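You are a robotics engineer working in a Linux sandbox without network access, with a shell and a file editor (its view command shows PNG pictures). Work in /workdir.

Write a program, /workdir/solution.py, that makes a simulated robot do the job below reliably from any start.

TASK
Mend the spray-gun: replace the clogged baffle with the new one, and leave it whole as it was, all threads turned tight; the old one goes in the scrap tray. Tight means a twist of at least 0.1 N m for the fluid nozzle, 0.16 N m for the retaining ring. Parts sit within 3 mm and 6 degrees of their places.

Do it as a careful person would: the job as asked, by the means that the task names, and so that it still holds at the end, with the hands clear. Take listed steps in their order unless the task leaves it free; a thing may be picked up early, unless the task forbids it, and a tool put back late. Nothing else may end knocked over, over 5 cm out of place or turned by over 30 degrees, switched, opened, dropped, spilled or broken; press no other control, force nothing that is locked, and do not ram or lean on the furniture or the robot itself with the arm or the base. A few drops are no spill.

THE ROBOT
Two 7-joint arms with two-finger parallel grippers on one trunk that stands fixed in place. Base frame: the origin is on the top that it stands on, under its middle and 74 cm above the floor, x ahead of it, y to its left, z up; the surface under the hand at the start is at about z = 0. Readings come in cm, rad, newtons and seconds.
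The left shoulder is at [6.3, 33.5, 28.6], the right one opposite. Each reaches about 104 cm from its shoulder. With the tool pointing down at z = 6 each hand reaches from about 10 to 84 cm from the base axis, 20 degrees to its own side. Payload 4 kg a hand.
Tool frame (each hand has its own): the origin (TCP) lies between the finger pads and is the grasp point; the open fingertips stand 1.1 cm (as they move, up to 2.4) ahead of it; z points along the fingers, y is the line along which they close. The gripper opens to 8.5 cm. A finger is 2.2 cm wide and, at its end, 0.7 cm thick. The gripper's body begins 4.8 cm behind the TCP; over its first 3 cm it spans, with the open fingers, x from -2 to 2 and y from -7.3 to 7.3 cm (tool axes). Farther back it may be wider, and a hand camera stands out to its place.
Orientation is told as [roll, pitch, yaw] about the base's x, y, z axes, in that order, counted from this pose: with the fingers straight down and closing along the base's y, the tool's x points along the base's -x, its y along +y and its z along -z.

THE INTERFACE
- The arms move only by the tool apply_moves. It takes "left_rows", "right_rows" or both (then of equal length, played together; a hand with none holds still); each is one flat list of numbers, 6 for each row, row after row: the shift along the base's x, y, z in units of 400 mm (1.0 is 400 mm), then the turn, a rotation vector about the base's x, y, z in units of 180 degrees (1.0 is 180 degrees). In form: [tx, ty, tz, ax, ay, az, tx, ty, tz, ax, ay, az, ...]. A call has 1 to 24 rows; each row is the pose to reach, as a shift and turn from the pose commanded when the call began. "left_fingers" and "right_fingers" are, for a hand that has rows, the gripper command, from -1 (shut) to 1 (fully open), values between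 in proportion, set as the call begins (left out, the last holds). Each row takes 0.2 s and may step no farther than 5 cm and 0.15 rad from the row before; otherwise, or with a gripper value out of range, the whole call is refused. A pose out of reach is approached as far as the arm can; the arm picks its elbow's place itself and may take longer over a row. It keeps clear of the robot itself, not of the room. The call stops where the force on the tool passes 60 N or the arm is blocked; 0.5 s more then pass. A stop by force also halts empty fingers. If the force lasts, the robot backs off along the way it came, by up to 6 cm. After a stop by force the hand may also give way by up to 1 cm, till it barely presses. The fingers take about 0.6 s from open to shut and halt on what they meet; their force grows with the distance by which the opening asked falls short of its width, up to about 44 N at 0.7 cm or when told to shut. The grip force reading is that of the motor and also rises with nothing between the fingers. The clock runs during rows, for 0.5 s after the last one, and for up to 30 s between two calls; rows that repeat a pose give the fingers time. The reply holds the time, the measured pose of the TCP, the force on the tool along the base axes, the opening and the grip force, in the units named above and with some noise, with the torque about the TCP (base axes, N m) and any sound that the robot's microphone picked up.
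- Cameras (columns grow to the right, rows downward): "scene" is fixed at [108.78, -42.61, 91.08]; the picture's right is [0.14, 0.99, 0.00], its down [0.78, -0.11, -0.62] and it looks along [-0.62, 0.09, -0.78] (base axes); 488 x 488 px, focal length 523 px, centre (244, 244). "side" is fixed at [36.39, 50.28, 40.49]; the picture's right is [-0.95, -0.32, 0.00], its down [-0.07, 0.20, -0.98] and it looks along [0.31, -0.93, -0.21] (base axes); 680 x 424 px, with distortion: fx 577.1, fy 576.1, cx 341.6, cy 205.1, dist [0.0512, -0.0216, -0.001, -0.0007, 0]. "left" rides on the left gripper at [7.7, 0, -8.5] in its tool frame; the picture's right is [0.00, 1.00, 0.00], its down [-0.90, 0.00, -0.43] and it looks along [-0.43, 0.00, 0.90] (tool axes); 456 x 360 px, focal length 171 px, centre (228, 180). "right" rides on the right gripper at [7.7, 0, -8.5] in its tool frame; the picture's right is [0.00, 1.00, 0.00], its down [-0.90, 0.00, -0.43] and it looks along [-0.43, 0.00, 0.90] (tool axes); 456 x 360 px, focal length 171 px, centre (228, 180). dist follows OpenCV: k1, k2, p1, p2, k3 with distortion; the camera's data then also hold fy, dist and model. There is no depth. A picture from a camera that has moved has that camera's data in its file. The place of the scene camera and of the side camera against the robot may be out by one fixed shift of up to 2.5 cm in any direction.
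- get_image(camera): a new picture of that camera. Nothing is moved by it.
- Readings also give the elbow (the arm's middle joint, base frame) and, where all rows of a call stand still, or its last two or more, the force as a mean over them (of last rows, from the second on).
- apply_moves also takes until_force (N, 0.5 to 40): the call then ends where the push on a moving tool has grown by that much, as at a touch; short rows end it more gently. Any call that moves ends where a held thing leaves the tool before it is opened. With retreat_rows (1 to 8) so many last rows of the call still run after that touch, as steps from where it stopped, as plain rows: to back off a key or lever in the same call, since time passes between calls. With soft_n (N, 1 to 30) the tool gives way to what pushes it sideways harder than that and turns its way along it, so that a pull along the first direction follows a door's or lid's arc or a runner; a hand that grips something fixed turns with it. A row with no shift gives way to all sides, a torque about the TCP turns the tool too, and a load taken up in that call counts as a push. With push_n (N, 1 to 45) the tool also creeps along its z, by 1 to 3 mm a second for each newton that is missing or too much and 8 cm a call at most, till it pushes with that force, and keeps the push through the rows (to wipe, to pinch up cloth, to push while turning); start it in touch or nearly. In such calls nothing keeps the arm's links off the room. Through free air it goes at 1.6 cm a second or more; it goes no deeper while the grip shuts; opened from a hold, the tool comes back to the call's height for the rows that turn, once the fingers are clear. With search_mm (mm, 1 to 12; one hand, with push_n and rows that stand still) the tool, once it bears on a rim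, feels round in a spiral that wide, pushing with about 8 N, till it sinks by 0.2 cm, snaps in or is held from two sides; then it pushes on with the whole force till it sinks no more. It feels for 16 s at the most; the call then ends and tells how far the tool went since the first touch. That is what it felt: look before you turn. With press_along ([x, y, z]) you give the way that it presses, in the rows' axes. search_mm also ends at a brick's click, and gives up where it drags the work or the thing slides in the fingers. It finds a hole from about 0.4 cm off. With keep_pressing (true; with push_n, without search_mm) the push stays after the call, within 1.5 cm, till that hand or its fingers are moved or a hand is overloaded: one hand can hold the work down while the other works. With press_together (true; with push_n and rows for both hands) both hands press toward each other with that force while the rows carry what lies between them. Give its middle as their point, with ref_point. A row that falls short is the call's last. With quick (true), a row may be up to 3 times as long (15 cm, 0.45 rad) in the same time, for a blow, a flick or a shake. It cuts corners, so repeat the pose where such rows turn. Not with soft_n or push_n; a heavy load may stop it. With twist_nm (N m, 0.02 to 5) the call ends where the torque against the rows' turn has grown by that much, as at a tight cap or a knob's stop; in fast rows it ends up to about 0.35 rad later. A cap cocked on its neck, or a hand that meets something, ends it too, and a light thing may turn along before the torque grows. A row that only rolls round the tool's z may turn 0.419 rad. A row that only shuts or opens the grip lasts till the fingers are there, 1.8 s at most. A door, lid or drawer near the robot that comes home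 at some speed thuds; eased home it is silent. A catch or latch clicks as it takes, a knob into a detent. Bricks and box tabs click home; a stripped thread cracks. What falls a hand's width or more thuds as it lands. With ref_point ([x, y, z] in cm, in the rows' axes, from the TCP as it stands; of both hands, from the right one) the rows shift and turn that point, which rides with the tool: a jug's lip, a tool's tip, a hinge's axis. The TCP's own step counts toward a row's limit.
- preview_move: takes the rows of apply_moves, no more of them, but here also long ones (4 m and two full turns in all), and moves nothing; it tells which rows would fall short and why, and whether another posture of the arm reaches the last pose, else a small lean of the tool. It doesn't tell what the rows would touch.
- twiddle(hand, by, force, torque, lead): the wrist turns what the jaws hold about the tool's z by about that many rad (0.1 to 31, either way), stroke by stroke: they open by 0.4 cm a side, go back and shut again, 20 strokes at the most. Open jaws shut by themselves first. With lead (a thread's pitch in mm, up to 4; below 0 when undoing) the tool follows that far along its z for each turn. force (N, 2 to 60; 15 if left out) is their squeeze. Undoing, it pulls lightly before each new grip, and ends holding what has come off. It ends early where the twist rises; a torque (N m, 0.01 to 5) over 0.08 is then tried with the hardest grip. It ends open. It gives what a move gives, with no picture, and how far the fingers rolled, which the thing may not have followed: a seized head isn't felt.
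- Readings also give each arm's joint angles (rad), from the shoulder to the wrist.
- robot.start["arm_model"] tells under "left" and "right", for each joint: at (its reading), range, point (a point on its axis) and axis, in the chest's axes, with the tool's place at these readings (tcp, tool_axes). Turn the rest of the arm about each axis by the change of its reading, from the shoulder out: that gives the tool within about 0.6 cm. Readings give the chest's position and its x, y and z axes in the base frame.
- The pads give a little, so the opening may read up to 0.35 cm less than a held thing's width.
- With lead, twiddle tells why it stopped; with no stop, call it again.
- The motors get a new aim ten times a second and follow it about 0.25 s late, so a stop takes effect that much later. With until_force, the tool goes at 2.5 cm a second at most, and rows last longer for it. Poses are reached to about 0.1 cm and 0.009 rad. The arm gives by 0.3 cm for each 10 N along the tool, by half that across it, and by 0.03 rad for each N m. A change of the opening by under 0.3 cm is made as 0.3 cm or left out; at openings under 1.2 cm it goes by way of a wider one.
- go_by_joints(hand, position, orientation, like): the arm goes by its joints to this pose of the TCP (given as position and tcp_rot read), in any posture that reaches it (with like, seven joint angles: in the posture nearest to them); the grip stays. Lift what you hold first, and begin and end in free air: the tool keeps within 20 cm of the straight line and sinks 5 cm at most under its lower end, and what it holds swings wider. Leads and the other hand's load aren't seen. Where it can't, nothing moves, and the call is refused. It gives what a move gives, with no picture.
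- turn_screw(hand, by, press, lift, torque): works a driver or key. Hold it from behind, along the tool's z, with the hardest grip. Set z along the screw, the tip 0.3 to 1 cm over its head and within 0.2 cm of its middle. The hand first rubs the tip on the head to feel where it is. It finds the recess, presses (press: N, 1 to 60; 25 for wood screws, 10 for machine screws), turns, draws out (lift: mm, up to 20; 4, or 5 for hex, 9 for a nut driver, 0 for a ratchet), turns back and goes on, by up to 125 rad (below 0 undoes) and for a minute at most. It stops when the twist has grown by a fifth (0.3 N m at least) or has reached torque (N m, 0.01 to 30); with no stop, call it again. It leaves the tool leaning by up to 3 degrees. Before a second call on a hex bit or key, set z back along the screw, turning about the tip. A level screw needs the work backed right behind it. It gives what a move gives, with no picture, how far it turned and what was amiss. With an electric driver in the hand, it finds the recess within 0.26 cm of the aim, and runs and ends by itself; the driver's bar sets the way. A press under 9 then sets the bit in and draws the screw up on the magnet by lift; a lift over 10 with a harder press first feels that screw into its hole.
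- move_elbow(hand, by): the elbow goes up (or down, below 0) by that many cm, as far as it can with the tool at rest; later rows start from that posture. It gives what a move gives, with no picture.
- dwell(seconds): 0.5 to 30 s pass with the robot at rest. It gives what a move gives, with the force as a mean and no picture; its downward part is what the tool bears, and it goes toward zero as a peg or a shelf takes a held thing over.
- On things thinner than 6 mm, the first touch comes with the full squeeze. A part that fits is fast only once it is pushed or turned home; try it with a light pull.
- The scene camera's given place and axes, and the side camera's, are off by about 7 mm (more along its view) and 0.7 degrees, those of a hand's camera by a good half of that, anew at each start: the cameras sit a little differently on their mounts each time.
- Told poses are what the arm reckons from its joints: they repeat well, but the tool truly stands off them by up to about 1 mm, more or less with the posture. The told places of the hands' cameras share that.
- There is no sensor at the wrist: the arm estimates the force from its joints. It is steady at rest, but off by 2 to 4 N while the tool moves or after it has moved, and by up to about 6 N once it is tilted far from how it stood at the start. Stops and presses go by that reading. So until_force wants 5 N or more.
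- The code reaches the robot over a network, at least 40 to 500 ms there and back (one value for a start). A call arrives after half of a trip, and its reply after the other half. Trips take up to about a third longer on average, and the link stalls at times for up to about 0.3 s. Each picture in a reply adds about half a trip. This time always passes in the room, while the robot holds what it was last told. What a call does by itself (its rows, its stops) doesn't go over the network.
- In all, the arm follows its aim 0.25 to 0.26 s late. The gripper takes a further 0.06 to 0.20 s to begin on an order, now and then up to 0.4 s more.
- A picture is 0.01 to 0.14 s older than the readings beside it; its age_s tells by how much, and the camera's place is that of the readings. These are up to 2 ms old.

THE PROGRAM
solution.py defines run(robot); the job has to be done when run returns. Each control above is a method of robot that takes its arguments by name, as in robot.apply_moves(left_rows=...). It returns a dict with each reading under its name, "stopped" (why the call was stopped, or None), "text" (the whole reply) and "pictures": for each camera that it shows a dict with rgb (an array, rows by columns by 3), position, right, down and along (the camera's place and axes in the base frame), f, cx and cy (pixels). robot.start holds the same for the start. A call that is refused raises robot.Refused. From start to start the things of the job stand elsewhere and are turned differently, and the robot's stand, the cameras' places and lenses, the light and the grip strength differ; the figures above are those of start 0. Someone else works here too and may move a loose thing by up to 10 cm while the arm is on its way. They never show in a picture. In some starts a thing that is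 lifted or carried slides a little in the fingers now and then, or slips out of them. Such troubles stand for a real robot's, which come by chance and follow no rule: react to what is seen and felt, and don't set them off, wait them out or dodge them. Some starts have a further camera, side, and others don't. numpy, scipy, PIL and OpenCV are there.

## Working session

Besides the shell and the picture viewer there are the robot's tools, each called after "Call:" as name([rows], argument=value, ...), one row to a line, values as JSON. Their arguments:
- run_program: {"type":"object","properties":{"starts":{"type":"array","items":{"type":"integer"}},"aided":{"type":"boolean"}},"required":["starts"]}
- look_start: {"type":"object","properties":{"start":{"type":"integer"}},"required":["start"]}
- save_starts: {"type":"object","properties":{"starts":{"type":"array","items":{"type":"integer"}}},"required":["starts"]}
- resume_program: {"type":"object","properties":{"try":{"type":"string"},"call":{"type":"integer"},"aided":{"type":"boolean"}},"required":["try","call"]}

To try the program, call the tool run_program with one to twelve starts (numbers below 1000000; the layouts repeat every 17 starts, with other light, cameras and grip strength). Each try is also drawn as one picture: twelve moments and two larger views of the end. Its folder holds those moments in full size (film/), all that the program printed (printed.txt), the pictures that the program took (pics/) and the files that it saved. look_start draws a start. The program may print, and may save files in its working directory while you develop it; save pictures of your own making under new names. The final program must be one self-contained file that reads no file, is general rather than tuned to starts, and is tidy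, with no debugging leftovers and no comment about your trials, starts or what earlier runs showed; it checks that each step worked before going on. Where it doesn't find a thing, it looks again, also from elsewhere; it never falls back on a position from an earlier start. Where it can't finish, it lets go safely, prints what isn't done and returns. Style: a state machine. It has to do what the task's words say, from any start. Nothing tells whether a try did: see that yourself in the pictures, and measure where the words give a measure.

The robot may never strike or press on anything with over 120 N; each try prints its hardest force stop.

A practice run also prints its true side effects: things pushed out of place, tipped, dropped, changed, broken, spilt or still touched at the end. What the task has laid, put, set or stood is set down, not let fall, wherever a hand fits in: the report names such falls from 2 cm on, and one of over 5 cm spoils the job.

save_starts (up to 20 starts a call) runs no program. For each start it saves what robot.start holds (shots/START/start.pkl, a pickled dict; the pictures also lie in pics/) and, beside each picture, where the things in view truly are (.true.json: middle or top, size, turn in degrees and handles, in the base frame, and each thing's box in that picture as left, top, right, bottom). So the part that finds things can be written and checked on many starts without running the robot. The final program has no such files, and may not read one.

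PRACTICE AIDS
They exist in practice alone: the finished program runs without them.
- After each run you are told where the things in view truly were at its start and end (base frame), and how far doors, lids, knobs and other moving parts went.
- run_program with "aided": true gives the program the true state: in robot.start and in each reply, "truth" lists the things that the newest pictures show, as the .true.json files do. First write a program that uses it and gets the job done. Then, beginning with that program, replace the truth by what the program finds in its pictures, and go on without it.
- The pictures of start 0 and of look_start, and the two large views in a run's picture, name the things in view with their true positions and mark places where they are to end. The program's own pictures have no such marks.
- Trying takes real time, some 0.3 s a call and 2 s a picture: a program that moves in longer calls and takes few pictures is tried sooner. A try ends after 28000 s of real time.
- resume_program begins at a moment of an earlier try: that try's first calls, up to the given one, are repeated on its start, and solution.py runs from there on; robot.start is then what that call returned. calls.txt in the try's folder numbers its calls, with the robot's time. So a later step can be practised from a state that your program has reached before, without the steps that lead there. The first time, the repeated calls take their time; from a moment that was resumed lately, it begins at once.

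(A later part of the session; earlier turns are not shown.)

```bash
cd /workdir && ls && wc -l src/* && cat src/a_head.py
```

```text
dev
old
pics
runs
shots
solution.py
src
start0
view
  224 src/a_head.py
   71 src/arm0.py
  173 src/b_see.py
  171 src/c_arm.py
  660 src/d_job.py
  154 src/see0.py
 1453 total
"""Mend the spray-gun: take its head apart, swap the baffle and build it up again.

One arm does the work and is guided by its hand camera. Lengths are in cm,
angles in rad, forces in N and torques in N m.
"""
from collections import Counter
from contextlib import suppress
from dataclasses import dataclass
from enum import Enum, auto
from itertools import product

import cv2
import numpy as np
from scipy.optimize import least_squares
from scipy.spatial import ConvexHull
from scipy.spatial.transform import Rotation

DEG = np.pi / 180
TURN = 2 * np.pi
AHEAD, ACROSS, UP = np.eye(3)


class Stuck(Exception):
    """The job cannot go on."""


class Lost(Exception):
    """A thing is not where it was thought to be; if none is named, it is the part in work."""

    def __init__(self, thing=None):
        super().__init__()
        self.thing = thing


# ------------------------------------------------------------------ geometry

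def spin(vector):
    return Rotation.from_rotvec(vector).as_matrix()


def wrap(angle, period=TURN):
    return (angle + period / 2) % period - period / 2


def unit(vectors):
    return vectors / (np.linalg.norm(vectors, axis=-1, keepdims=True) + 1e-12)


def apart(a, b):
    """The level distance between two poses."""
    return np.linalg.norm(a.place[:2] - b.place[:2])


class Pose:
    """A frame: its origin and its axes as columns."""

    def __init__(self, place, axes=np.eye(3)):
        self.place, self.axes = np.array(place, float), np.array(axes, float)

    def __matmul__(self, other):
        return Pose(self.carry(other.place), self.axes @ other.axes)

    def carry(self, points):
        return np.asarray(points) @ self.axes.T + self.place

    def inverse(self):
        return Pose(-self.axes.T @ self.place, self.axes.T)

    def shifted(self, shift):
        return Pose(self.place + shift, self.axes)

    def at_height(self, z):
        return Pose([*self.place[:2], z], self.axes)

    @property
    def z(self):
        return self.place[2]

    @property
    def yaw(self):
        return np.arctan2(-self.axes[0, 1], self.axes[1, 1])

    @property
    def lean(self):
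        """How far the z axis is tipped towards x."""
        return np.arctan2(self.axes[0, 2], self.axes[2, 2])

    @property
    def tilt(self):
        return np.arccos(np.clip(self.axes[2, 2], -1, 1))


def upright(place, yaw=0.0):
    return Pose(place, spin(UP * yaw))


def leaning(yaw, lean):
    return Pose(np.zeros(3), spin(UP * yaw) @ spin(ACROSS * lean))


def circle(z, radius, count, phase=0.0):
    angles = np.arange(count) * TURN / count + phase
    return np.c_[radius * np.cos(angles), radius * np.sin(angles), np.full(count, z)]


def rectangle(z, back, front, half):
    return np.array([[back, -half, z], [front, -half, z], [front, half, z], [back, half, z]], float)


def slab(back, front, half, height):
    return rectangle(0, back, front, half), rectangle(height, back, front, half)


class Box:
    """The room that something takes up: a frame, and bounds along its x, y and z."""

    def __init__(self, frame, *bounds):
        self.frame, self.bounds = frame, np.reshape(bounds, (3, 2))
        self.corners = frame.carry(list(product(*self.bounds)))

    def clearance(self, points):
        """The least distance of the points from the box; below 0 inside."""
        local = self.frame.inverse().carry(points)
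        beyond = np.maximum(self.bounds[:, 0] - local, local - self.bounds[:, 1])
        return (np.linalg.norm(np.maximum(beyond, 0), axis=-1) + np.minimum(beyond.max(-1), 0)).min()


class Shape:
    """A solid with its origin in the middle of its foot.

    outer and inner are the profiles of a turned body and of its bore, and rims
    the circles that show as edges, all as (z, radius). A prism is a convex
    piece, given by its lower and its upper polygon.
    """

    def __init__(self, outer=(), inner=(), rims=(), prisms=(), grain=0.12):
        self.outer, self.inner = np.reshape(outer, (-1, 2)), np.reshape(inner, (-1, 2))
        self.faces = [ConvexHull(np.vstack(prism)).equations for prism in prisms]
        self.grain = grain
        creases = []
        for z, radius in rims:
            points = circle(z, radius, max(12, int(TURN * radius / grain)))
            creases.append(np.c_[points, unit(np.cross(UP, points))])
        for low, high in prisms:
            for i in range(len(low)):
                creases += [self.line(low[i - 1], low[i]), self.line(high[i - 1], high[i]),
                            self.line(low[i], high[i])]
        self.creases = np.vstack(creases)
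        self.points = self.creases[:, :3]
        self.middle = UP * self.points[:, 2].max() / 2

    def line(self, a, b):
        count = max(1, int(np.linalg.norm(b - a) / self.grain))
        shares = (np.arange(count)[:, None] + 0.5) / count
        return np.c_[a + (b - a) * shares, np.tile(unit(b - a), (count, 1))]

    def contains(self, points):
        radius, z = np.hypot(points[..., 0], points[..., 1]), points[..., 2]
        inside = np.zeros(z.shape, bool)
        if len(self.outer):
            inside |= radius < np.interp(z, *self.outer.T, left=0, right=0) - 0.02
        for faces in self.faces:
            inside |= (points @ faces[:, :3].T + faces[:, 3] < -0.02).all(-1)
        if len(self.inner):
            inside &= radius > np.interp(z, *self.inner.T, left=-1, right=-1) + 0.02
        return inside

    def resting(self, axes, place):
        """Its pose when it lies on the point place, turned to these axes."""
        return Pose(place - axes @ self.middle, axes).at_height(place[2] - (self.points @ axes[2]).min())

    def edges(self, eye):
        """The creases and outlines in sight from eye, as rows of point and tangent."""
        edges = [self.creases]
        for (z0, r0), (z1, r1) in zip(self.outer, self.outer[1:]):
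            grazing = (r0 + (r1 - r0) * (eye[2] - z0) / (z1 - z0)) / (np.hypot(*eye[:2]) + 1e-9)
            if z1 - z0 > self.grain and abs(grazing) < 1:
                for side in (-1, 1):
                    angle = np.arctan2(eye[1], eye[0]) + side * np.arccos(grazing)
                    edges.append(self.line(circle(z0, r0, 1, angle)[0], circle(z1, r1, 1, angle)[0]))
        edges = np.vstack(edges)
        steps = np.arange(1, 40)[:, None] * self.grain
        rays = edges[:, None, :3] + unit(eye - edges[:, None, :3]) * steps
        return edges[~self.contains(rays).any(1)]


# ------------------------------------------------------ the things of the job

def horns(z):
    return [(rectangle(z, side * 0.69, side * 1.23, 0.39), rectangle(z + 1, side * 0.96, side * 1.2, 0.39))
            for side in (-1, 1)]


RING = Shape(outer=[(0, 2.16), (2.6, 2.16)],
             inner=[(0, 1.98), (2.2, 1.98), (2.201, 1.38), (2.6, 1.38)],
             rims=[(0, 2.16), (0, 1.98), (2.6, 2.15), (2.6, 1.375)], grain=0.15)
CAP = Shape(outer=[(0, 1.58), (0.42, 1.58), (0.421, 1.33), (2.23, 1.33)],
            inner=[(0, 1.1), (1.8, 1.1), (1.801, 0.385), (2.23, 0.385)],
            rims=[(0, 1.58), (0, 1.1), (0.42, 1.58), (0.42, 1.33), (2.23, 1.32), (2.23, 0.385)],
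            prisms=horns(2.23))
NOZZLE = Shape(outer=[(0, 0.5), (2.9, 0.5), (2.901, 0.63), (3.9, 0.13), (4.17, 0.13)],
               rims=[(0, 0.5), (2.9, 0.63), (4.17, 0.13)],
               prisms=[(circle(1.95, 0.985, 6, 30 * DEG), circle(2.9, 0.985, 6, 30 * DEG))], grain=0.08)
BAFFLE = Shape(outer=[(0, 1.58), (1, 1.585)], inner=[(0, 0.61), (1, 0.59)],
               rims=[(0, 1.58), (0, 0.61), (1, 1.585), (1, 0.59)])
HEAD = Shape(outer=[(0, 2.16), (2.6, 2.16), (2.601, 1.35), (3.96, 1.35), (4.06, 1.3)],
             inner=[(3.6, 0.39), (4.06, 0.39)],
             rims=[(0, 2.16), (2.6, 2.15), (2.6, 1.385), (4.06, 1.3), (4.06, 0.39)],
             prisms=horns(4.06), grain=0.15)
SEAT = Shape(rims=[(0, 1.74), (0, 0.6)])
PLATE = Shape(prisms=[slab(-5.5, 12.5, 6, 1.2)], grain=0.5)
BLOCK = Shape(inner=[(0, 0.62), (1.3, 0.62)], rims=[(1.3, 0.62)], prisms=[slab(-2.5, 2.5, 2.5, 1.3)], grain=0.2)
BOARD = Shape(prisms=[(rectangle(-1.2, -36, 36, 16), rectangle(0, -36, 36, 16))], grain=1.5)
TRAY = Shape(prisms=[slab(-5.3, 5.3, 4.1, 2.5)], grain=0.3)

# Heights over the top that the robot stands on.
BOARD_Z, TRAY_FLOOR_Z, PLATE_Z, BLOCK_Z = 1.2, 1.6, 2.4, 2.6
HEAD_Z, SEAT_Z, GUN_TOP_Z = 13.4, 14.2, 18.5

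# Tints: weights on the logarithms of red, green and blue.
BLUE, GREEN, RED, BRASS, DARK = np.array(
    [[-1, 0, 1], [-1.3, 1.6, -0.3], [1.3, -1.6, 0.3], [0.2, 0.8, -1], [-0.5, -0.5, 0]], np.float32)
```

```bash
cd /workdir && cat src/b_see.py src/c_arm.py
```

```text
# -------------------------------------------------------------------- seeing

class View:
    """A picture with its camera, and the hand that is in its foreground."""

    def __init__(self, picture, hand=None, gap=0.0):
        self.told = told_camera(picture)
        self.camera = self.told
        self.hand, self.gap = hand, gap
        self.focal = picture["f"]
        self.centre = np.array([picture["cx"], picture["cy"]]) - 0.5
        rgb = np.asarray(picture["rgb"], np.float32) + 10
        self.colour = np.log(cv2.GaussianBlur(rgb, (0, 0), 0.8))
        self.open = np.zeros(rgb.shape[:2], np.uint8)
        self.open[2:int(0.82 * len(rgb)) if hand else -2, 2:-2] = 1
        # Edge strength with the doubled angle of its direction, so that it does
        # not matter which side of an edge is the lighter one.
        fine = cv2.resize(cv2.GaussianBlur(np.sqrt(rgb), (0, 0), 0.6), None, fx=2, fy=2,
                          interpolation=cv2.INTER_CUBIC)
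        dy, dx = np.gradient(fine, 0.5, axis=(0, 1))
        energy = (dx * dx + dy * dy).sum(2) + 1e-6
        weight = np.log1p(energy / 0.09) / (2 * energy)
        self.fields = {0: np.dstack([(dy * dy - dx * dx).sum(2) * weight, -2 * (dx * dy).sum(2) * weight])}

    def project(self, points):
        local = (points - self.camera.place) @ self.camera.axes
        return self.focal * local[..., :2] / np.maximum(local[..., 2:], 0.1) + self.centre

    @staticmethod
    def sample(image, pixels):
        grid = np.clip(pixels, -9, 9999).astype(np.float32).reshape(-1, *pixels.shape[-2:])
        return cv2.remap(image, grid, None, cv2.INTER_LINEAR).reshape(pixels.shape[:-1] + image.shape[2:])

    def patch(self, points):
        outline = cv2.convexHull(self.project(points).round().astype(np.int32))
        return cv2.fillConvexPoly(np.zeros_like(self.open), outline, 1)

    def cover(self, points):
        """Leave out from now on what lies behind the thing that these points span."""
        self.open[cv2.dilate(self.patch(points), np.ones((3, 3))) > 0] = 0

    def shows(self, points):
        """Which points are in the picture and not behind the fingers."""
        shown = self.sample(self.open, self.project(points)) > 0
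        if self.hand:
            eye, points = (self.hand.inverse().carry(p) for p in (self.camera.place, points))
            for x in np.linspace(-1.9, 1.9, 11):
                share = (x - eye[0]) / np.maximum(points[..., 0] - eye[0], 1e-3)
                crossing = eye + (points - eye) * share[..., None]
                aside = np.abs(crossing[..., 1]) - self.gap / 2
                above = crossing[..., 2] + finger_length(self.gap)
                shown &= ~((share < 1) & (above > (0 if abs(x) < 1.2 else 4.5))
                           & (aside > 0.05) & (aside < np.interp(above, [3, 4, 6], [0.8, 2, 5])))
        return shown

    def edges(self, shape, pose, floor=-np.inf):
        edges = shape.edges(pose.inverse().carry(self.camera.place))
        points = pose.carry(edges[:, :3])
        return edges[self.shows(points) & (points[:, 2] > floor)]

    def match(self, points, tangents, blur=0):
        """How strongly the picture has an edge along each tangent."""
        if blur not in self.fields:
            self.fields[blur] = cv2.GaussianBlur(self.fields[0], (0, 0), 2 * blur)
        pixels = self.project(points)
        x, y = np.moveaxis(unit(self.project(points + 0.01 * tangents) - pixels), -1, 0)
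        field = self.sample(self.fields[blur], 2 * pixels + 0.5)
        return field[..., 0] * (x * x - y * y) + field[..., 1] * 2 * x * y

    def contrast(self, points, tint):
        """By how much the thing that these points span has more of a tint than what is round it."""
        patch = self.patch(points)
        around = cv2.dilate(patch, np.ones((15, 15))) - cv2.dilate(patch, np.ones((5, 5)))
        inside, outside = (self.colour[mask * self.open > 0] @ tint for mask in (patch, around))
        if not (len(inside) and len(outside)):
            return 0.0
        return np.percentile(inside, 70) - np.median(outside)

    def bare(self, points):
        """Whether the area that these points span is all of one colour."""
        tints = self.colour[self.patch(points) * self.open > 0] @ np.c_[BLUE, GREEN, BRASS]
        return not len(tints) or np.percentile(np.abs(tints - np.median(tints, 0)).max(1), 97) < 0.35


def told_camera(picture):
    return Pose(picture["position"], np.c_[picture["right"], picture["down"], picture["along"]])


def finger_length(gap):
    """How far the fingertips stand ahead of the TCP."""
    return np.interp(gap, [0, 4, 6, 8.5], [2.4, 2.2, 1.85, 1.1])


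def leeway(shift, turn=(0, 0, 0), axes=np.eye(3)):
    """The ways in which a pose may be off: shifts along and turns (in degrees) about axes."""
    sizes = np.r_[shift, np.multiply(turn, DEG)]
    return (sizes[:, None] * np.kron(np.eye(2), axes.T))[sizes > 0]


def fit(shape, guess, views, ways, floor=-np.inf, blurs=(2, 2, 1, 1, 0.5, 0, 0, 0, 0, 0, 0)):
    """The pose near guess at which the shape's edges lie best on those of the views, and its score."""
    random = np.random.default_rng(0)
    mean, spread = np.zeros(len(ways)), np.eye(len(ways))
    weights = np.log(21 / np.arange(1, 21))
    pose, score = guess, 0.0
    for index, blur in enumerate(blurs):
        if index % 3 == 0:
            outlines = [view.edges(shape, pose, floor) for view in views]
            if sum(map(len, outlines)) < 0.2 * len(shape.creases):
                return guess, 0.0
        draws = np.vstack([mean, random.multivariate_normal(mean, spread, 160 if index else 480)])
        moves = draws @ ways
        axes = spin(moves[:, 3:]) @ guess.axes
        places = guess.carry(shape.middle) + moves[:, :3] - axes @ shape.middle
        rows = axes.transpose(0, 2, 1)
        scores = np.hstack([view.match(edges[:, :3] @ rows + places[:, None], edges[:, 3:] @ rows, blur)
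                            for view, edges in zip(views, outlines) if len(edges)]).mean(1)
        elite = np.argsort(0.006 * (draws ** 2).sum(1) - scores)[:len(weights)]
        pose, score = Pose(places[elite[0]], axes[elite[0]]), scores[elite[0]]
        step = np.average(draws[elite], 0, weights) - mean
        spread = 0.8 * np.cov(draws[elite].T, aweights=weights) + 0.2 * spread + 0.3 * np.outer(step, step)
        mean = mean + step
    return pose, score


def best(found):
    return max(found, key=lambda find: find[1], default=(None, 0.0))


def best_fit(shape, guesses, views, ways):
    return best(fit(shape, guess, views, ways) for guess in guesses)


def spots(views, tints, radius, area, count=4):
    """The places in a level area where a disc stands out most by one of the tints."""
    x, y = np.meshgrid(*(np.arange(*bounds, radius / 4) for bounds in area.bounds[:2]))
    grid = area.frame.carry(np.dstack([x, y, np.full_like(x, area.bounds[2, 0])]))
    distance = np.hypot(*np.mgrid[-7:8, -7:8])
    kernels = [part / part.sum() for part in (distance <= 4, (distance > 5.2) & (distance <= 7.2))]
    totals, seen = np.zeros((len(tints),) + x.shape), np.zeros_like(x)
    for view in views:
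        shown = view.shows(grid).astype(float)
        colour = view.sample(view.colour, view.project(grid))
        shares = [cv2.filter2D(shown, -1, kernel) for kernel in kernels]
        valid = np.minimum(*shares) > 0.5
        seen += valid
        for total, tint in zip(totals, tints):
            inside, outside = (cv2.filter2D(colour @ tint * shown, -1, kernel) / np.maximum(share, 0.1)
                               for kernel, share in zip(kernels, shares))
            total += np.clip(inside - outside, -1, 1) * valid
    places = []
    for total in totals / (seen + 1):
        for _ in range(count):
            if total.max() > 0.04:
                places.append(grid.reshape(-1, 3)[total.argmax()])
                total[np.linalg.norm(grid - places[-1], axis=2) < 2 * radius] = 0
    return places


def find_head(view, around, reach):
    """The likeliest pose of the gun's head, a brass cap in a blue ring, and its score."""
    found = []
    for tint, z, radius in ((BLUE, 1.8, 2.2), (BRASS, 4.0, 1.2)):
        area = Box(Pose(around).at_height(HEAD_Z), -reach, reach, -reach, reach, z, z)
        for place in spots([view], [tint], radius, area, count=5):
            guesses = [upright(place, yaw).at_height(HEAD_Z) for yaw in (0, 60 * DEG, 120 * DEG)]
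            pose, score = best_fit(HEAD, guesses, [view], leeway((0.8, 0.8, 0), (0, 0, 25)))
            ring, cap = (np.median(view.sample(view.colour @ BLUE, view.project(pose.carry(points))))
                         for points in (circle(2.6, 1.85, 24), circle(4.06, 0.8, 24)))
            found.append((pose, score * np.clip((ring - cap) / 0.8, 0, 1)))
    return best(found)


class Eye:
    """A hand's camera, and how it truly sits on the hand."""

    def __init__(self, robot, arm):
        self.robot, self.arm = robot, arm
        self.told_mount = arm.pose.inverse() @ told_camera(robot.start["pictures"][arm.side])
        self.mount = self.told_mount
        self.told_shift = np.zeros(3)

    def look(self):
        side = self.arm.side
        view = View(self.robot.get_image(camera=side)["pictures"][side], self.arm.pose, self.arm.gap)
        self.register(view)
        return view

    def register(self, view):
        view.hand = view.told.shifted(-self.told_shift) @ self.told_mount.inverse()
        view.camera = view.hand @ self.mount

    def calibrate(self, views, hands, marks, z):
        """Find the mount from one point at height z, seen from several sides and distances.

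        hands are the arm's readings and marks where each view put the point.
        Returns the point and the typical misfit in pixels.
        """
        sightings = [view.camera.inverse().carry(mark) for view, mark in zip(views, marks)]
        terms = np.vstack([np.c_[hand.axes, np.eye(3)[:, :2]] for hand in hands])
        offsets = np.hstack([view.told.place - hand.place for view, hand in zip(views, hands)])
        told = np.linalg.lstsq(terms, offsets, rcond=None)[0]
        turns = Rotation.from_matrix([hand.axes.T @ view.told.axes for view, hand in zip(views, hands)])
        self.told_mount, self.told_shift = Pose(told[:3], turns.mean().as_matrix()), np.r_[told[3:], 0]

        def misfit(unknown):
            self.mount = self.told_mount @ Pose(unknown[:3], spin(unknown[3:6]))
            rows = [unknown[:3] / 0.25, unknown[3:6] / 0.004]
            for view, seen in zip(views, sightings):
                self.register(view)
                expected = view.camera.inverse().carry([*unknown[6:], z])
                across = (expected[:2] / expected[2] - seen[:2] / seen[2]) * view.focal
                rows.append(np.r_[across / 0.4, (expected[2] - seen[2]) / (0.0005 * seen[2] ** 2)])
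            return np.hstack(rows)

        solution = least_squares(misfit, np.r_[np.zeros(6), marks[-1][:2]], loss="soft_l1").x
        across = misfit(solution)[6:].reshape(-1, 3)[:, :2] * 0.4
        return np.r_[solution[6:], z], np.median(np.linalg.norm(across, axis=1))


# -------------------------------------------------------------------- moving

class Arm:
    """One arm. A hand's pose has the base's axes when the fingers point down and close along y."""

    SWING = 150 * DEG

    def __init__(self, robot, side):
        self.robot, self.side = robot, side
        model = robot.start["arm_model"][side]
        shoulder, elbow, wrist = np.array(model["point"])[[1, 3, 5]]
        self.shoulder = shoulder + robot.start["chest position"]
        self.span = np.linalg.norm(elbow - shoulder) + np.linalg.norm(wrist - elbow)
        self.hand_length = np.linalg.norm(wrist - model["tcp"])
        self.wrist_sense = np.sign((wrist - model["tcp"]) @ model["axis"][6])
        self.held_width = 0.0
        self.read(robot.start)
        self.aim = self.pose

    def read(self, reply):
        angles = reply[f"{self.side}_tcp_rot"]
        self.pose = Pose(reply[f"{self.side}_position"], Rotation.from_euler("xyz", angles).as_matrix())
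        self.gap = reply[f"{self.side}_finger_gap"]
        self.twist = reply[f"{self.side}_moment"][2]
        self.wrist = self.wrist_sense * reply[f"{self.side}_joint angles"][6]

    def middle_yaw(self, pose):
        """The yaw at which the wrist is in the middle of its range."""
        x, y, _ = pose.place - self.shoulder
        return np.pi + np.arctan2(y, x)

    def swing(self, pose):
        return wrap(pose.yaw - self.middle_yaw(pose))

    def stretch(self, pose):
        """The line from the shoulder to the wrist, as a share of the arm's span."""
        return (pose.carry(self.hand_length * UP) - self.shoulder) / self.span

    def reaches(self, pose):
        stretch = self.stretch(pose)
        return 0.4 < np.linalg.norm(stretch) < 0.985 and unit(stretch) @ pose.axes[:, 2] < 0.55

    def drawn_in(self, pose):
        """The pose, brought as much nearer to the shoulder as the arm's span requires."""
        while np.linalg.norm(self.stretch(pose)) > 0.985:
            pose = pose.shifted(-0.3 * unit(self.stretch(pose) * [1, 1, 0]))
        return pose

    def raise_elbow(self):
        with suppress(self.robot.Refused):
            self.read(self.robot.move_elbow(hand=self.side, by=15))

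    def play(self, rows, gap=None, **options):
        """Run rows of shift and turn; True if they ran to their end."""
        if gap is not None:
            options[f"{self.side}_fingers"] = float(np.clip(gap / 4.25 - 1, -1, 1))
        options[f"{self.side}_rows"] = (np.array(rows) / ([40] * 3 + [np.pi] * 3)).ravel().tolist()
        reply = self.robot.apply_moves(**options)
        self.read(reply)
        ended = not reply["stopped"] and "out of reach" not in reply["text"]
        self.aim = Pose(self.aim.place + rows[-1][:3], spin(rows[-1][3:]) @ self.aim.axes) if ended else self.pose
        if self.gap < self.held_width - 0.9:
            self.held_width = 0.0
            raise Lost
        return ended

    def go(self, goal, gap=None, step=3.0, **options):
        """Go straight to goal, turning the way that the wrist's range allows."""
        def coordinates(pose):
            lean = Rotation.from_matrix(spin(-UP * pose.yaw) @ pose.axes).as_rotvec()
            return np.r_[pose.place, lean, self.middle_yaw(pose) + self.swing(pose)]

        start, end = coordinates(self.aim), coordinates(goal)
        start[6] += TURN * round((self.wrist - self.swing(self.aim)) / TURN)
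        way = end - start
        count = int(max(np.linalg.norm(way[:3]) / step, np.linalg.norm(way[3:]) / 0.125)) + 1
        for leg in np.array_split(np.linspace(start, end, count + 1)[1:], -(-count // 24)):
            turns = spin(UP * leg[:, 6:]) @ spin(leg[:, 3:6]) @ self.aim.axes.T
            if not self.play(np.c_[leg[:, :3] - self.aim.place, Rotation.from_matrix(turns).as_rotvec()],
                             gap, **options):
                return False
        # Rows count from the commanded pose, which no reading tells: keep its reckoning from drifting.
        lag = Rotation.from_matrix(self.pose.axes @ self.aim.axes.T).as_rotvec()
        self.aim = Pose(0.7 * self.aim.place + 0.3 * self.pose.place, spin(0.3 * lag) @ self.aim.axes)
        return True

    def move(self, goal, gap=None):
        """Go through free air."""
        if not (self.go(goal, gap) or self.go(goal, gap, step=1.0, until_force=15)):
            raise Stuck("the arm is blocked")

    def touch(self, goal):
        """Go gently towards goal until something is met."""
        self.go(goal, step=0.25, until_force=6)

    def roll(self, angle, rise=0.0, **options):
        count = int(abs(angle) / 0.4) + 1
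        return self.play(np.linspace(np.zeros(6), [0, 0, rise, 0, 0, angle], count + 1)[1:], **options)

    def open(self, gap):
        self.held_width = 0.0
        self.play(np.zeros((1, 6)), gap)

    def close(self, width):
        """Shut the fingers; True if they hold something of this width."""
        self.play(np.zeros((1, 6)), 0.0)
        if self.gap > width + 0.15:
            self.play(np.zeros((3, 6)))
        self.held_width = width if abs(self.gap - width) < 0.35 else 0.0
        return self.held_width > 0


def hand_outline(gap):
    """Points that fill the fingers, knuckles, wrist, camera and brackets of a hand."""
    inner = gap / 2
    boxes = [(-4.5, 4.5, -4.5, 4.5, 9, 36), (3.5, 5.8, -2, 2, 8.8, 13.2),
             (-9.8, -4, -1.5, 1.5, 7.8, 12), (-9, -3, -4.6, 4.6, 13.5, 16.5)]
    for side in (-1, 1):
        boxes += [(-1.1, 1.1, side * inner, side * (inner + 1.3), -finger_length(gap), 2.5),
                  (-2, 2, side * inner, side * (inner + 2.6), 2.5, 6), (-2, 2, 0, side * 7, 6, 10)]
    return np.vstack([list(product(*(np.linspace(a, b, int(abs(b - a) / 1.5) + 2)
                                     for a, b in np.reshape(box, (3, 2))))) for box in boxes])
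```

```bash
cd /workdir && sed -n 1,420p src/d_job.py
```

```text
# ------------------------------------------------------------------- the job

TRAVEL_Z, SEARCH_Z, LOOKOUT_Z = 23.5, 26.0, 32.0
WIDE_OPEN, PLAY = 8.5, 1.6      # the fingers' full opening, and their opening beyond a part's width
LEANS = np.array([-42, -20, 0, 20, 42, 56]) * DEG       # of the hand, from camera down to camera up

# The room that the gun takes up on its plate: head, body, knob and clamp.
GUN_BOXES = [(-2.2, 2.2, -2.2, 2.2, 0, 17.3), (-5.5, 13.8, -1.5, 1.5, 0, 10.5), (-1, 1, -3.2, 0, 0, 8.5),
             (4.5, 10.5, -3, 5.5, 0, 6.5)]

# Where a part that meets a rim is tried next, along and across the finger pads.
PECKS = 0.14 * np.array([(0, 0, 0), (1, 0, 0), (-1, 0, 0), (0, 1, 0), (0, -1, 0),
                         (2, 0, 0), (-2, 0, 0), (3, 0, 0), (-3, 0, 0)])


@dataclass(eq=False)
class Thing:
    name: str
    shape: Shape
    radius: float = 0.0     # of the spot by which it is first noticed
    tint: object = None     # None if it has no telling colour
    period: float = 0.0     # the turn after which it looks the same; 0 if it is round
    tilts: tuple = (0,)     # at which it can come to rest, in degrees
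    mounted: bool = False
    pose: Pose = None       # where it was last seen

    def attitudes(self):
        for tilt in self.tilts:
            headings = np.arange(0, 360, 45) if tilt % 180 else [0]
            for heading, roll in product(headings, np.arange(0, round(self.period / DEG) or 1, 90 if tilt else 45)):
                yield Rotation.from_euler("ZYZ", [heading, tilt, roll], degrees=True).as_matrix()


@dataclass(eq=False)
class Part(Thing):
    width: float = 0.0      # between the fingers
    reach: float = 0.0      # the TCP's height over its foot when gripped
    seat: float = 0.0       # its foot's height on the gun
    entry: float = 0.0      # the height of what it has to pass on its way there
    pitch: float = 0.0
    thread: float = 0.0     # the turn from tight to free
    twist: float = 0.0      # the torque to tighten to, with room for the error of its reading
    undone: float = 0.0     # how far it is turned back from tight

    @property
    def level(self):
        """Its foot's height on the gun, as far as it is undone."""
        return self.seat + np.clip(self.undone, 0, self.thread) / TURN * self.pitch


class State(Enum):
    FIND_GUN = auto()
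    SURVEY = auto()
    NEXT_STEP = auto()
    SEARCH = auto()
    GRIP = auto()
    UNSCREW = auto()
    LIFT = auto()
    PARK = auto()
    REST = auto()
    SCRAP = auto()
    MOUNT = auto()
    ALIGN = auto()
    TIGHTEN = auto()
    INSPECT = auto()
    DONE = auto()


class Job:
    """The state machine. Each state is a method that returns the next state."""

    MOST_VISITS = 10

    def __init__(self, robot):
        self.robot = robot
        self.eyes = {side: Eye(robot, Arm(robot, side)) for side in ("left", "right")}
        self.ring = Part("retaining ring", RING, 2.2, BLUE, tilts=(0, 90, 180), mounted=True, width=4.36,
                         reach=2.6, seat=HEAD_Z, entry=GUN_TOP_Z, pitch=0.125, thread=3 * TURN, twist=0.45)
        self.cap = Part("air cap", CAP, 1.5, BRASS, np.pi, tilts=(0, 97), mounted=True, width=2.67,
                        reach=3.1, seat=15.2, entry=17.5)
        self.nozzle = Part("fluid nozzle", NOZZLE, 1.0, None, 60 * DEG, tilts=(0, 85), mounted=True, width=1.67,
                           reach=4.5, seat=13.3, entry=15.2, pitch=0.1, thread=4 * TURN, twist=0.33)
        baffle = dict(tilts=(0, 90), width=3.15, reach=2.55, seat=SEAT_Z, entry=SEAT_Z)
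        self.old = Part("clogged baffle", BAFFLE, 1.6, mounted=True, **baffle)
        self.new = Part("new baffle", BAFFLE, 1.6, GREEN, **baffle)
        self.parts = [self.ring, self.cap, self.nozzle, self.old, self.new]
        self.tray = Thing("scrap tray", TRAY, 4.5, RED, np.pi)
        self.block = Thing("nozzle's block", BLOCK, 0.62, None, 90 * DEG)
        self.seat = Thing("gun's seat", SEAT, mounted=True)
        self.beneath = {self.new: self.seat, self.nozzle: self.new, self.cap: self.nozzle, self.ring: self.cap}
        self.plan = [(self.ring, State.PARK), (self.cap, State.PARK), (self.nozzle, State.REST),
                     (self.old, State.SCRAP), (self.new, State.MOUNT),
                     (self.nozzle, State.MOUNT), (self.nozzle, State.TIGHTEN), (self.cap, State.MOUNT),
                     (self.ring, State.MOUNT), (self.cap, State.ALIGN), (self.ring, State.TIGHTEN)]
        self.arm = self.eye = self.gun = self.board = self.cap_yaw = None
        self.part = self.errand = self.hold = self.missing = self.interrupted = None
        self.visits, self.doubted, self.clutter = Counter(), [], []

    def run(self):
        state = State.FIND_GUN
        try:
            while state is not State.DONE:
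                self.visits[state, self.part, self.errand] += 1
                if self.repeats(state) >= self.MOST_VISITS:
                    raise Stuck(f"the step {state.name} keeps failing")
                try:
                    state = getattr(self, state.name.lower())()
                except Lost as lost:
                    self.missing = lost.thing or self.part
                    going_on = self.arm.held_width or state in (State.ALIGN, State.INSPECT)
                    self.interrupted = state if going_on else State.GRIP
                    if state is State.GRIP:
                        self.doubted.append(self.part.pose)
                    state = State.SEARCH
            print("Done: the new baffle is in, both threads are tight and the old baffle is in the tray.")
        except (Stuck, self.robot.Refused) as trouble:
            self.give_up(trouble)

    def repeats(self, state):
        return self.visits[state, self.part, self.errand] - 1

    def after(self, state):
        """What follows when a state has put the part down, be it for good or on the way."""
        return State.NEXT_STEP if state is self.errand else State.GRIP

    def give_up(self, trouble):
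        """Put down what is held, take the hand away and say what is left undone."""
        troubles = (Stuck, Lost, self.robot.Refused)
        if self.part:
            arm = self.arm
            with suppress(*troubles):
                if arm.held_width and not self.part.mounted:
                    self.park()
            with suppress(*troubles):
                if arm.held_width and not self.part.mounted:
                    arm.touch(arm.aim.at_height(self.part.reach))
            with suppress(*troubles):
                arm.open(max(arm.gap, self.part.width + PLAY))
                arm.go(arm.drawn_in(arm.aim.at_height(LOOKOUT_Z)), step=1.0, until_force=15)
            self.plan.insert(0, (self.part, self.errand))
        steps = ", ".join(f"{errand.name.lower()} the {part.name}" for part, errand in self.plan)
        print(f"Not done: {trouble}. Left to do or to check: {steps}.")

    # States

    def find_gun(self):
        """Find the gun's head from afar, choose the arm and move the other one aside."""
        repeats = self.repeats(State.FIND_GUN)
        if repeats:
            for arm in (eye.arm for eye in self.eyes.values()):
                place = arm.shoulder + (35 + 12 * (repeats % 2)) * AHEAD
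                arm.move(upright(place, (repeats % 3 + 1) * 90 * DEG).at_height(LOOKOUT_Z + 8))
        views = [eye.look() for eye in self.eyes.values()]
        views.append(View(self.robot.get_image(camera="scene")["pictures"]["scene"]))
        self.gun, score = best(find_head(view, 55 * AHEAD, 75) for view in views)
        if score < 0.7:
            return State.FIND_GUN
        self.eye, idle = sorted(self.eyes.values(), key=lambda eye: abs(eye.arm.shoulder[1] - self.gun.place[1]))
        self.arm = self.eye.arm
        idle.arm.move(Pose([36, 0.7 * idle.arm.shoulder[1], max(idle.arm.pose.z, LOOKOUT_Z)], idle.arm.pose.axes))
        return State.SURVEY

    def survey(self):
        """Circle over the gun: calibrate the camera on its head and find the other things."""
        arm, head = self.arm, self.gun
        views, hands, marks = [], [], []
        for z, swing in ((LOOKOUT_Z, -135), (LOOKOUT_Z, 45), (22, 135), (22, 45), (22, -45), (22, -135), (18, -135)):
            arm.move(arm.drawn_in(upright(head.place, arm.middle_yaw(head) + swing * DEG).at_height(z)), WIDE_OPEN)
            if views:
                views.append(self.eye.look())
                head, score = fit(HEAD, head.at_height(HEAD_Z), views[-1:], leeway((0.5, 0.5, 0.3), (0, 0, 6)))
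            else:
                arm.raise_elbow()
                views.append(self.eye.look())
                head, score = find_head(views[0], head.place, 25)
            if score < 0.6:
                break
            hands.append(arm.pose)
            marks.append(head.carry(3 * UP))
        arm.move(arm.aim.at_height(max(arm.aim.z, TRAVEL_Z)))
        if score < 0.6:
            return State.FIND_GUN
        mark, misfit = self.eye.calibrate(views, hands, marks, HEAD_Z + 3)
        if misfit > 1.5:
            return State.SURVEY

        guesses = [upright(mark, yaw).at_height(BOARD_Z) for yaw in np.arange(8) * 45 * DEG]
        self.gun, _ = best_fit(PLATE, guesses, views, leeway((0, 0, 0), (0, 0, 20)))
        head, _ = best_fit(HEAD, [guess.at_height(HEAD_Z) for guess in guesses[:4]], views[2:],
                           leeway((0.05, 0.05, 0), (0, 0, 20)))
        self.cap_yaw = head.yaw - self.gun.yaw
        guesses = [self.gun @ Pose([x, y, 0]) for x in (-3, 3) for y in (-3, 3)]
        self.board, _ = best_fit(BOARD, guesses, views, leeway((2.5, 2.5, 0), axes=self.gun.axes))
        if self.board.inverse().carry(mark)[1] < 0:     # the gun stands towards the board's back, its +y
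            self.board = self.board @ leaning(np.pi, 0)
        self.seat.pose = self.gun.at_height(SEAT_Z)
        for part in self.parts:
            if part.mounted:
                part.pose = head.at_height(part.seat)
        for thing in (self.block, self.tray, self.new):
            if not self.notice(thing, views):
                self.seek(thing)
        return State.NEXT_STEP

    def next_step(self):
        if not self.plan:
            return State.INSPECT
        self.part, self.errand = self.plan.pop(0)
        return State.ALIGN if self.errand is State.ALIGN else State.GRIP

    def search(self):
        """Find what is missing and take the work up again. An old baffle in the tray may stay there."""
        if not self.arm.held_width:
            self.arm.open(max(self.arm.gap, self.part.width + PLAY))
        self.seek(self.missing)
        if self.missing is self.old and self.grounds()[-1].clearance(self.old.pose.at_height(0).place) < -1:
            return State.NEXT_STEP
        return self.interrupted

    def grip(self):
        """Close in on the part, looking at it again at each stage, and take it."""
        arm, part = self.arm, self.part
        yaw, lean = self.choose_grip(part)
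        self.travel(self.hand_at(part, yaw, lean).shifted(4.5 * UP), part.width + PLAY)
        self.expect(part, self.look(), 0.5)
        hand = self.hand_at(part, yaw, lean)
        if apart(hand, arm.pose) > 0.4:
            self.travel(hand.shifted(4.5 * UP))
        if not arm.go(hand, step=0.5, until_force=10):
            arm.move(arm.drawn_in(arm.aim.at_height(hand.z + 4.5)))
            return State.GRIP
        self.expect(part, self.look(), 0.25)
        hand = self.hand_at(part, yaw, lean)
        if np.linalg.norm(hand.place - arm.pose.place) > 0.12 or abs(wrap(hand.yaw - arm.pose.yaw)) > 3 * DEG:
            arm.go(hand, until_force=10)
        if not arm.close(part.width):
            raise Lost
        self.doubted.clear()
        # The pads centre the part between them and square its axis with them.
        hold = arm.pose.inverse() @ part.pose
        axis = hold.axes[:, 2]
        self.hold = Pose(hold.place * [1, 0, 1], spin(np.cross(axis, unit(axis * [1, 0, 1]))) @ hold.axes)
        if part.mounted and part.thread:
            return State.TIGHTEN if self.errand is State.TIGHTEN else State.UNSCREW
        return State.LIFT

    def unscrew(self):
        part = self.part
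        self.wind(max(part.thread - part.undone, 0) + (np.pi if self.repeats(State.UNSCREW) else 60 * DEG))
        return State.LIFT if self.comes_off() else State.UNSCREW

    def lift(self):
        part = self.part
        top = part.entry + part.reach + 0.5 if part.mounted else self.arm.pose.z + 2
        if not self.arm.go(self.arm.aim.at_height(top), step=0.4, until_force=12):
            return State.LIFT
        part.mounted, part.undone = False, part.thread
        if self.errand is not State.SCRAP and abs(self.hold.lean) > 10 * DEG:
            return State.PARK
        return State.MOUNT if self.errand is State.TIGHTEN else self.errand

    def park(self):
        """Stand the part on a free spot of the board.

        If the hand cannot lean far enough for that, the part is laid on its
        side so that the next grip can stand it up.
        """
        part = self.part
        lying = part.tilts[1] * DEG
        tilt = min((0, lying, -lying),
                   key=lambda tilt: abs(wrap(self.lean_for(tilt) + self.hold.lean - tilt)) + 0.1 * abs(tilt))
        choices = {}
        for rank, spot in enumerate(self.free_spots()):
            sideways = self.arm.middle_yaw(spot) + np.sign(tilt * self.arm.shoulder[1]) * 90 * DEG
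            for yaw in self.yaws(spot):
                cost = abs(wrap(yaw - sideways)) if tilt else 0.3 * abs(wrap(yaw - self.work_yaw()))
                choices[spot, yaw] = self.hand_over(spot, yaw, tilt), cost + 0.2 * rank
        spot, yaw = self.roomiest(choices)
        self.travel(self.hand_over(spot, yaw, tilt).shifted(12 * UP))
        if not self.look().bare(spot.carry(circle(0, 3.5, 12))) and self.repeats(State.PARK) < 4:
            self.clutter.append(Box(spot, -3, 3, -3, 3, 0, 3))
            return State.PARK
        self.set_down(spot, yaw, tilt)
        return self.after(State.PARK)

    def rest(self):
        """Stand the nozzle in the hole of its block."""
        block = self.block
        yaw = self.roomiest({yaw: (self.hand_over(block.pose, yaw), 0.3 * abs(wrap(yaw - self.work_yaw())))
                             for yaw in self.yaws(block.pose)})
        self.travel(self.hand_over(block.pose, yaw) @ Pose([2.5, 0, 3.5]))
        self.expect(block, self.look(), 0.4)
        if not self.insert(block.pose, yaw, BLOCK_Z):
            return State.REST
        self.let_go(BOARD_Z)
        return self.after(State.REST)

    def scrap(self):
        """Lay the old baffle in the tray."""
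        spot = self.tray.pose.at_height(TRAY_FLOOR_Z)
        yaw, tilt = self.roomiest({
            (yaw, tilt): (self.hand_over(spot, yaw, tilt), 0.3 * abs(wrap(yaw - self.work_yaw())) + 5 * abs(tilt))
            for yaw, tilt in product(self.yaws(spot), LEANS)})
        for height in (10, 3.5):
            self.travel(self.hand_over(spot, yaw, tilt).shifted(height * UP))
            self.expect(self.tray, self.look(), 0.4)
            if apart(self.tray.pose, spot) > 0.8:
                raise Lost(self.tray)
        self.set_down(spot, yaw, tilt)
        return State.NEXT_STEP

    def mount(self):
        """Put the part on the gun, aiming at what it goes onto."""
        part, yaw = self.part, self.work_yaw()
        base, put_aside = self.beneath[part], State.REST if part is self.nozzle else State.PARK
        if not base.mounted:
            self.plan[:0] = [(base, State.MOUNT), (part, self.errand)]
            self.errand = put_aside
            return put_aside
        self.travel(self.hand_over(self.gun.at_height(part.entry), yaw) @ Pose([2.5, 0, 2.2]))
        before = base.pose
        self.expect(base, self.look(), 0.3)
        self.gun = self.gun.shifted(base.pose.place - before.place)
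        goal = Pose((self.gun.place + base.pose.place) / 2 if part is self.nozzle else base.pose.place)
        if part is self.cap:
            yaw += wrap(self.gun.yaw + self.cap_yaw - self.hold.yaw - yaw, np.pi)
        if not self.insert(goal.at_height(part.level), yaw, part.entry):
            return put_aside if self.repeats(State.MOUNT) % 2 else State.MOUNT
        part.mounted = True
        self.let_go(part.level)
        if not part.thread and apart(part.pose, goal) > 0.18 + 0.02 * self.repeats(State.MOUNT):
            return State.GRIP
        return self.after(State.MOUNT)

    def align(self):
        """Turn the cap on its seat until its horns stand as they did."""
        arm, cap = self.arm, self.cap
        error = self.horn_error()
        if abs(error) < (2.5 + 0.5 * self.repeats(State.ALIGN)) * DEG:
            return State.NEXT_STEP
        arm.touch(self.hand_at(cap, self.work_yaw(), 0).shifted(0.65 * UP))
        if arm.close(cap.width):
            arm.roll(-error)
        arm.open(cap.width + PLAY)
        return State.ALIGN

    def tighten(self):
        """Start the thread, run the part down and draw it up in small steps."""
        arm, part = self.arm, self.part
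        if part.undone > part.thread - np.pi:
            arm.touch(arm.aim.shifted(-0.2 * UP))
            self.wind(-TURN)
            if self.comes_off():
                return State.LIFT
        self.wind(min(30 * DEG - part.undone, 0), twist_nm=0.5)
        twists = []
        while part.undone > -1.5 * TURN:
            self.wind(-3.5 * DEG, spare=0 if twists else 80 * DEG)
            twists.append(arm.twist)
            if twists[-1] - np.clip(np.median(twists[:5]), 0, 0.2) > part.twist:
                if part.undone > np.pi:
                    break
                self.let_go(part.seat)
                return State.NEXT_STEP
        return State.UNSCREW    # it binds too early or not at all, so the thread has not taken properly

    def inspect(self):
        """See that the head is whole and its horns stand as they did; then clear the hand."""
        if abs(self.horn_error()) > 4.5 * DEG:
            self.plan = [(self.cap, State.ALIGN), (self.ring, State.TIGHTEN)]
            return State.NEXT_STEP
        self.arm.move(self.arm.aim.at_height(LOOKOUT_Z), WIDE_OPEN)
        return State.DONE

    # Looking

    def look(self):
        """A new view. It also tells how a held part sits in the fingers now."""
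        part, view = self.part, self.eye.look()
        if self.arm.held_width:
            guess = view.hand @ self.hold
            slide = {self.ring: 0.2, self.cap: 0.2, self.nozzle: 0.1}.get(part, 0)
            ways = np.vstack([leeway((0.25, 0.05, slide), axes=view.hand.axes),
                              leeway((0, 0, 0), (0, 0, 8 * (part is self.cap)), guess.axes)])
            pose, score = fit(part.shape, guess, [view], ways)
            if score > 0.35:
                self.hold = view.hand.inverse() @ pose
            view.cover(pose.carry(part.shape.points))
        return view

    def match(self, thing, guess, views, slack):
        """The best pose of a thing within about slack of a guess, and its score."""
        roll, floor = min(thing.period / DEG / 3, 20), -np.inf
        if guess.tilt > 10 * DEG:
            ways = np.vstack([leeway((slack, slack, 0.05), (0, 0, 15)), leeway((0, 0, 0), (3, 3, roll), guess.axes)])
        else:
            ways = leeway((slack, slack, 0), (0, 0, roll))
            if thing is self.nozzle:
                floor = guess.z + 1.5
            elif thing is self.cap and self.ring.mounted:
                floor = self.ring.level + 2.6
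        pose, score = fit(thing.shape, guess, views, ways, floor)
        points = pose.carry(thing.shape.points)
        return pose, score * (thing.tint is None or max(view.contrast(points, thing.tint) for view in views) > 0.15)

    def expect(self, thing, view, slack):
        """See a thing close to where it should be."""
        pose, score = self.match(thing, thing.pose, [view], slack)
        if score < 0.45:
            raise Lost(thing)
        thing.pose = pose

    def notice(self, thing, views):
        """Find a thing anywhere in the views, however it has come to lie; True if it is found."""
        found = []
        if thing in self.parts and self.part:
            homes = [self.gun.at_height(thing.level)] + [self.block.pose] * (thing is self.nozzle)
            found = [self.match(thing, home @ leaning(turn, 0), views, 0.3)
                     for home in homes for turn in (0, thing.period / 2)]
        for view, box in product(views, self.gun_boxes() + self.part_boxes(thing)):
```

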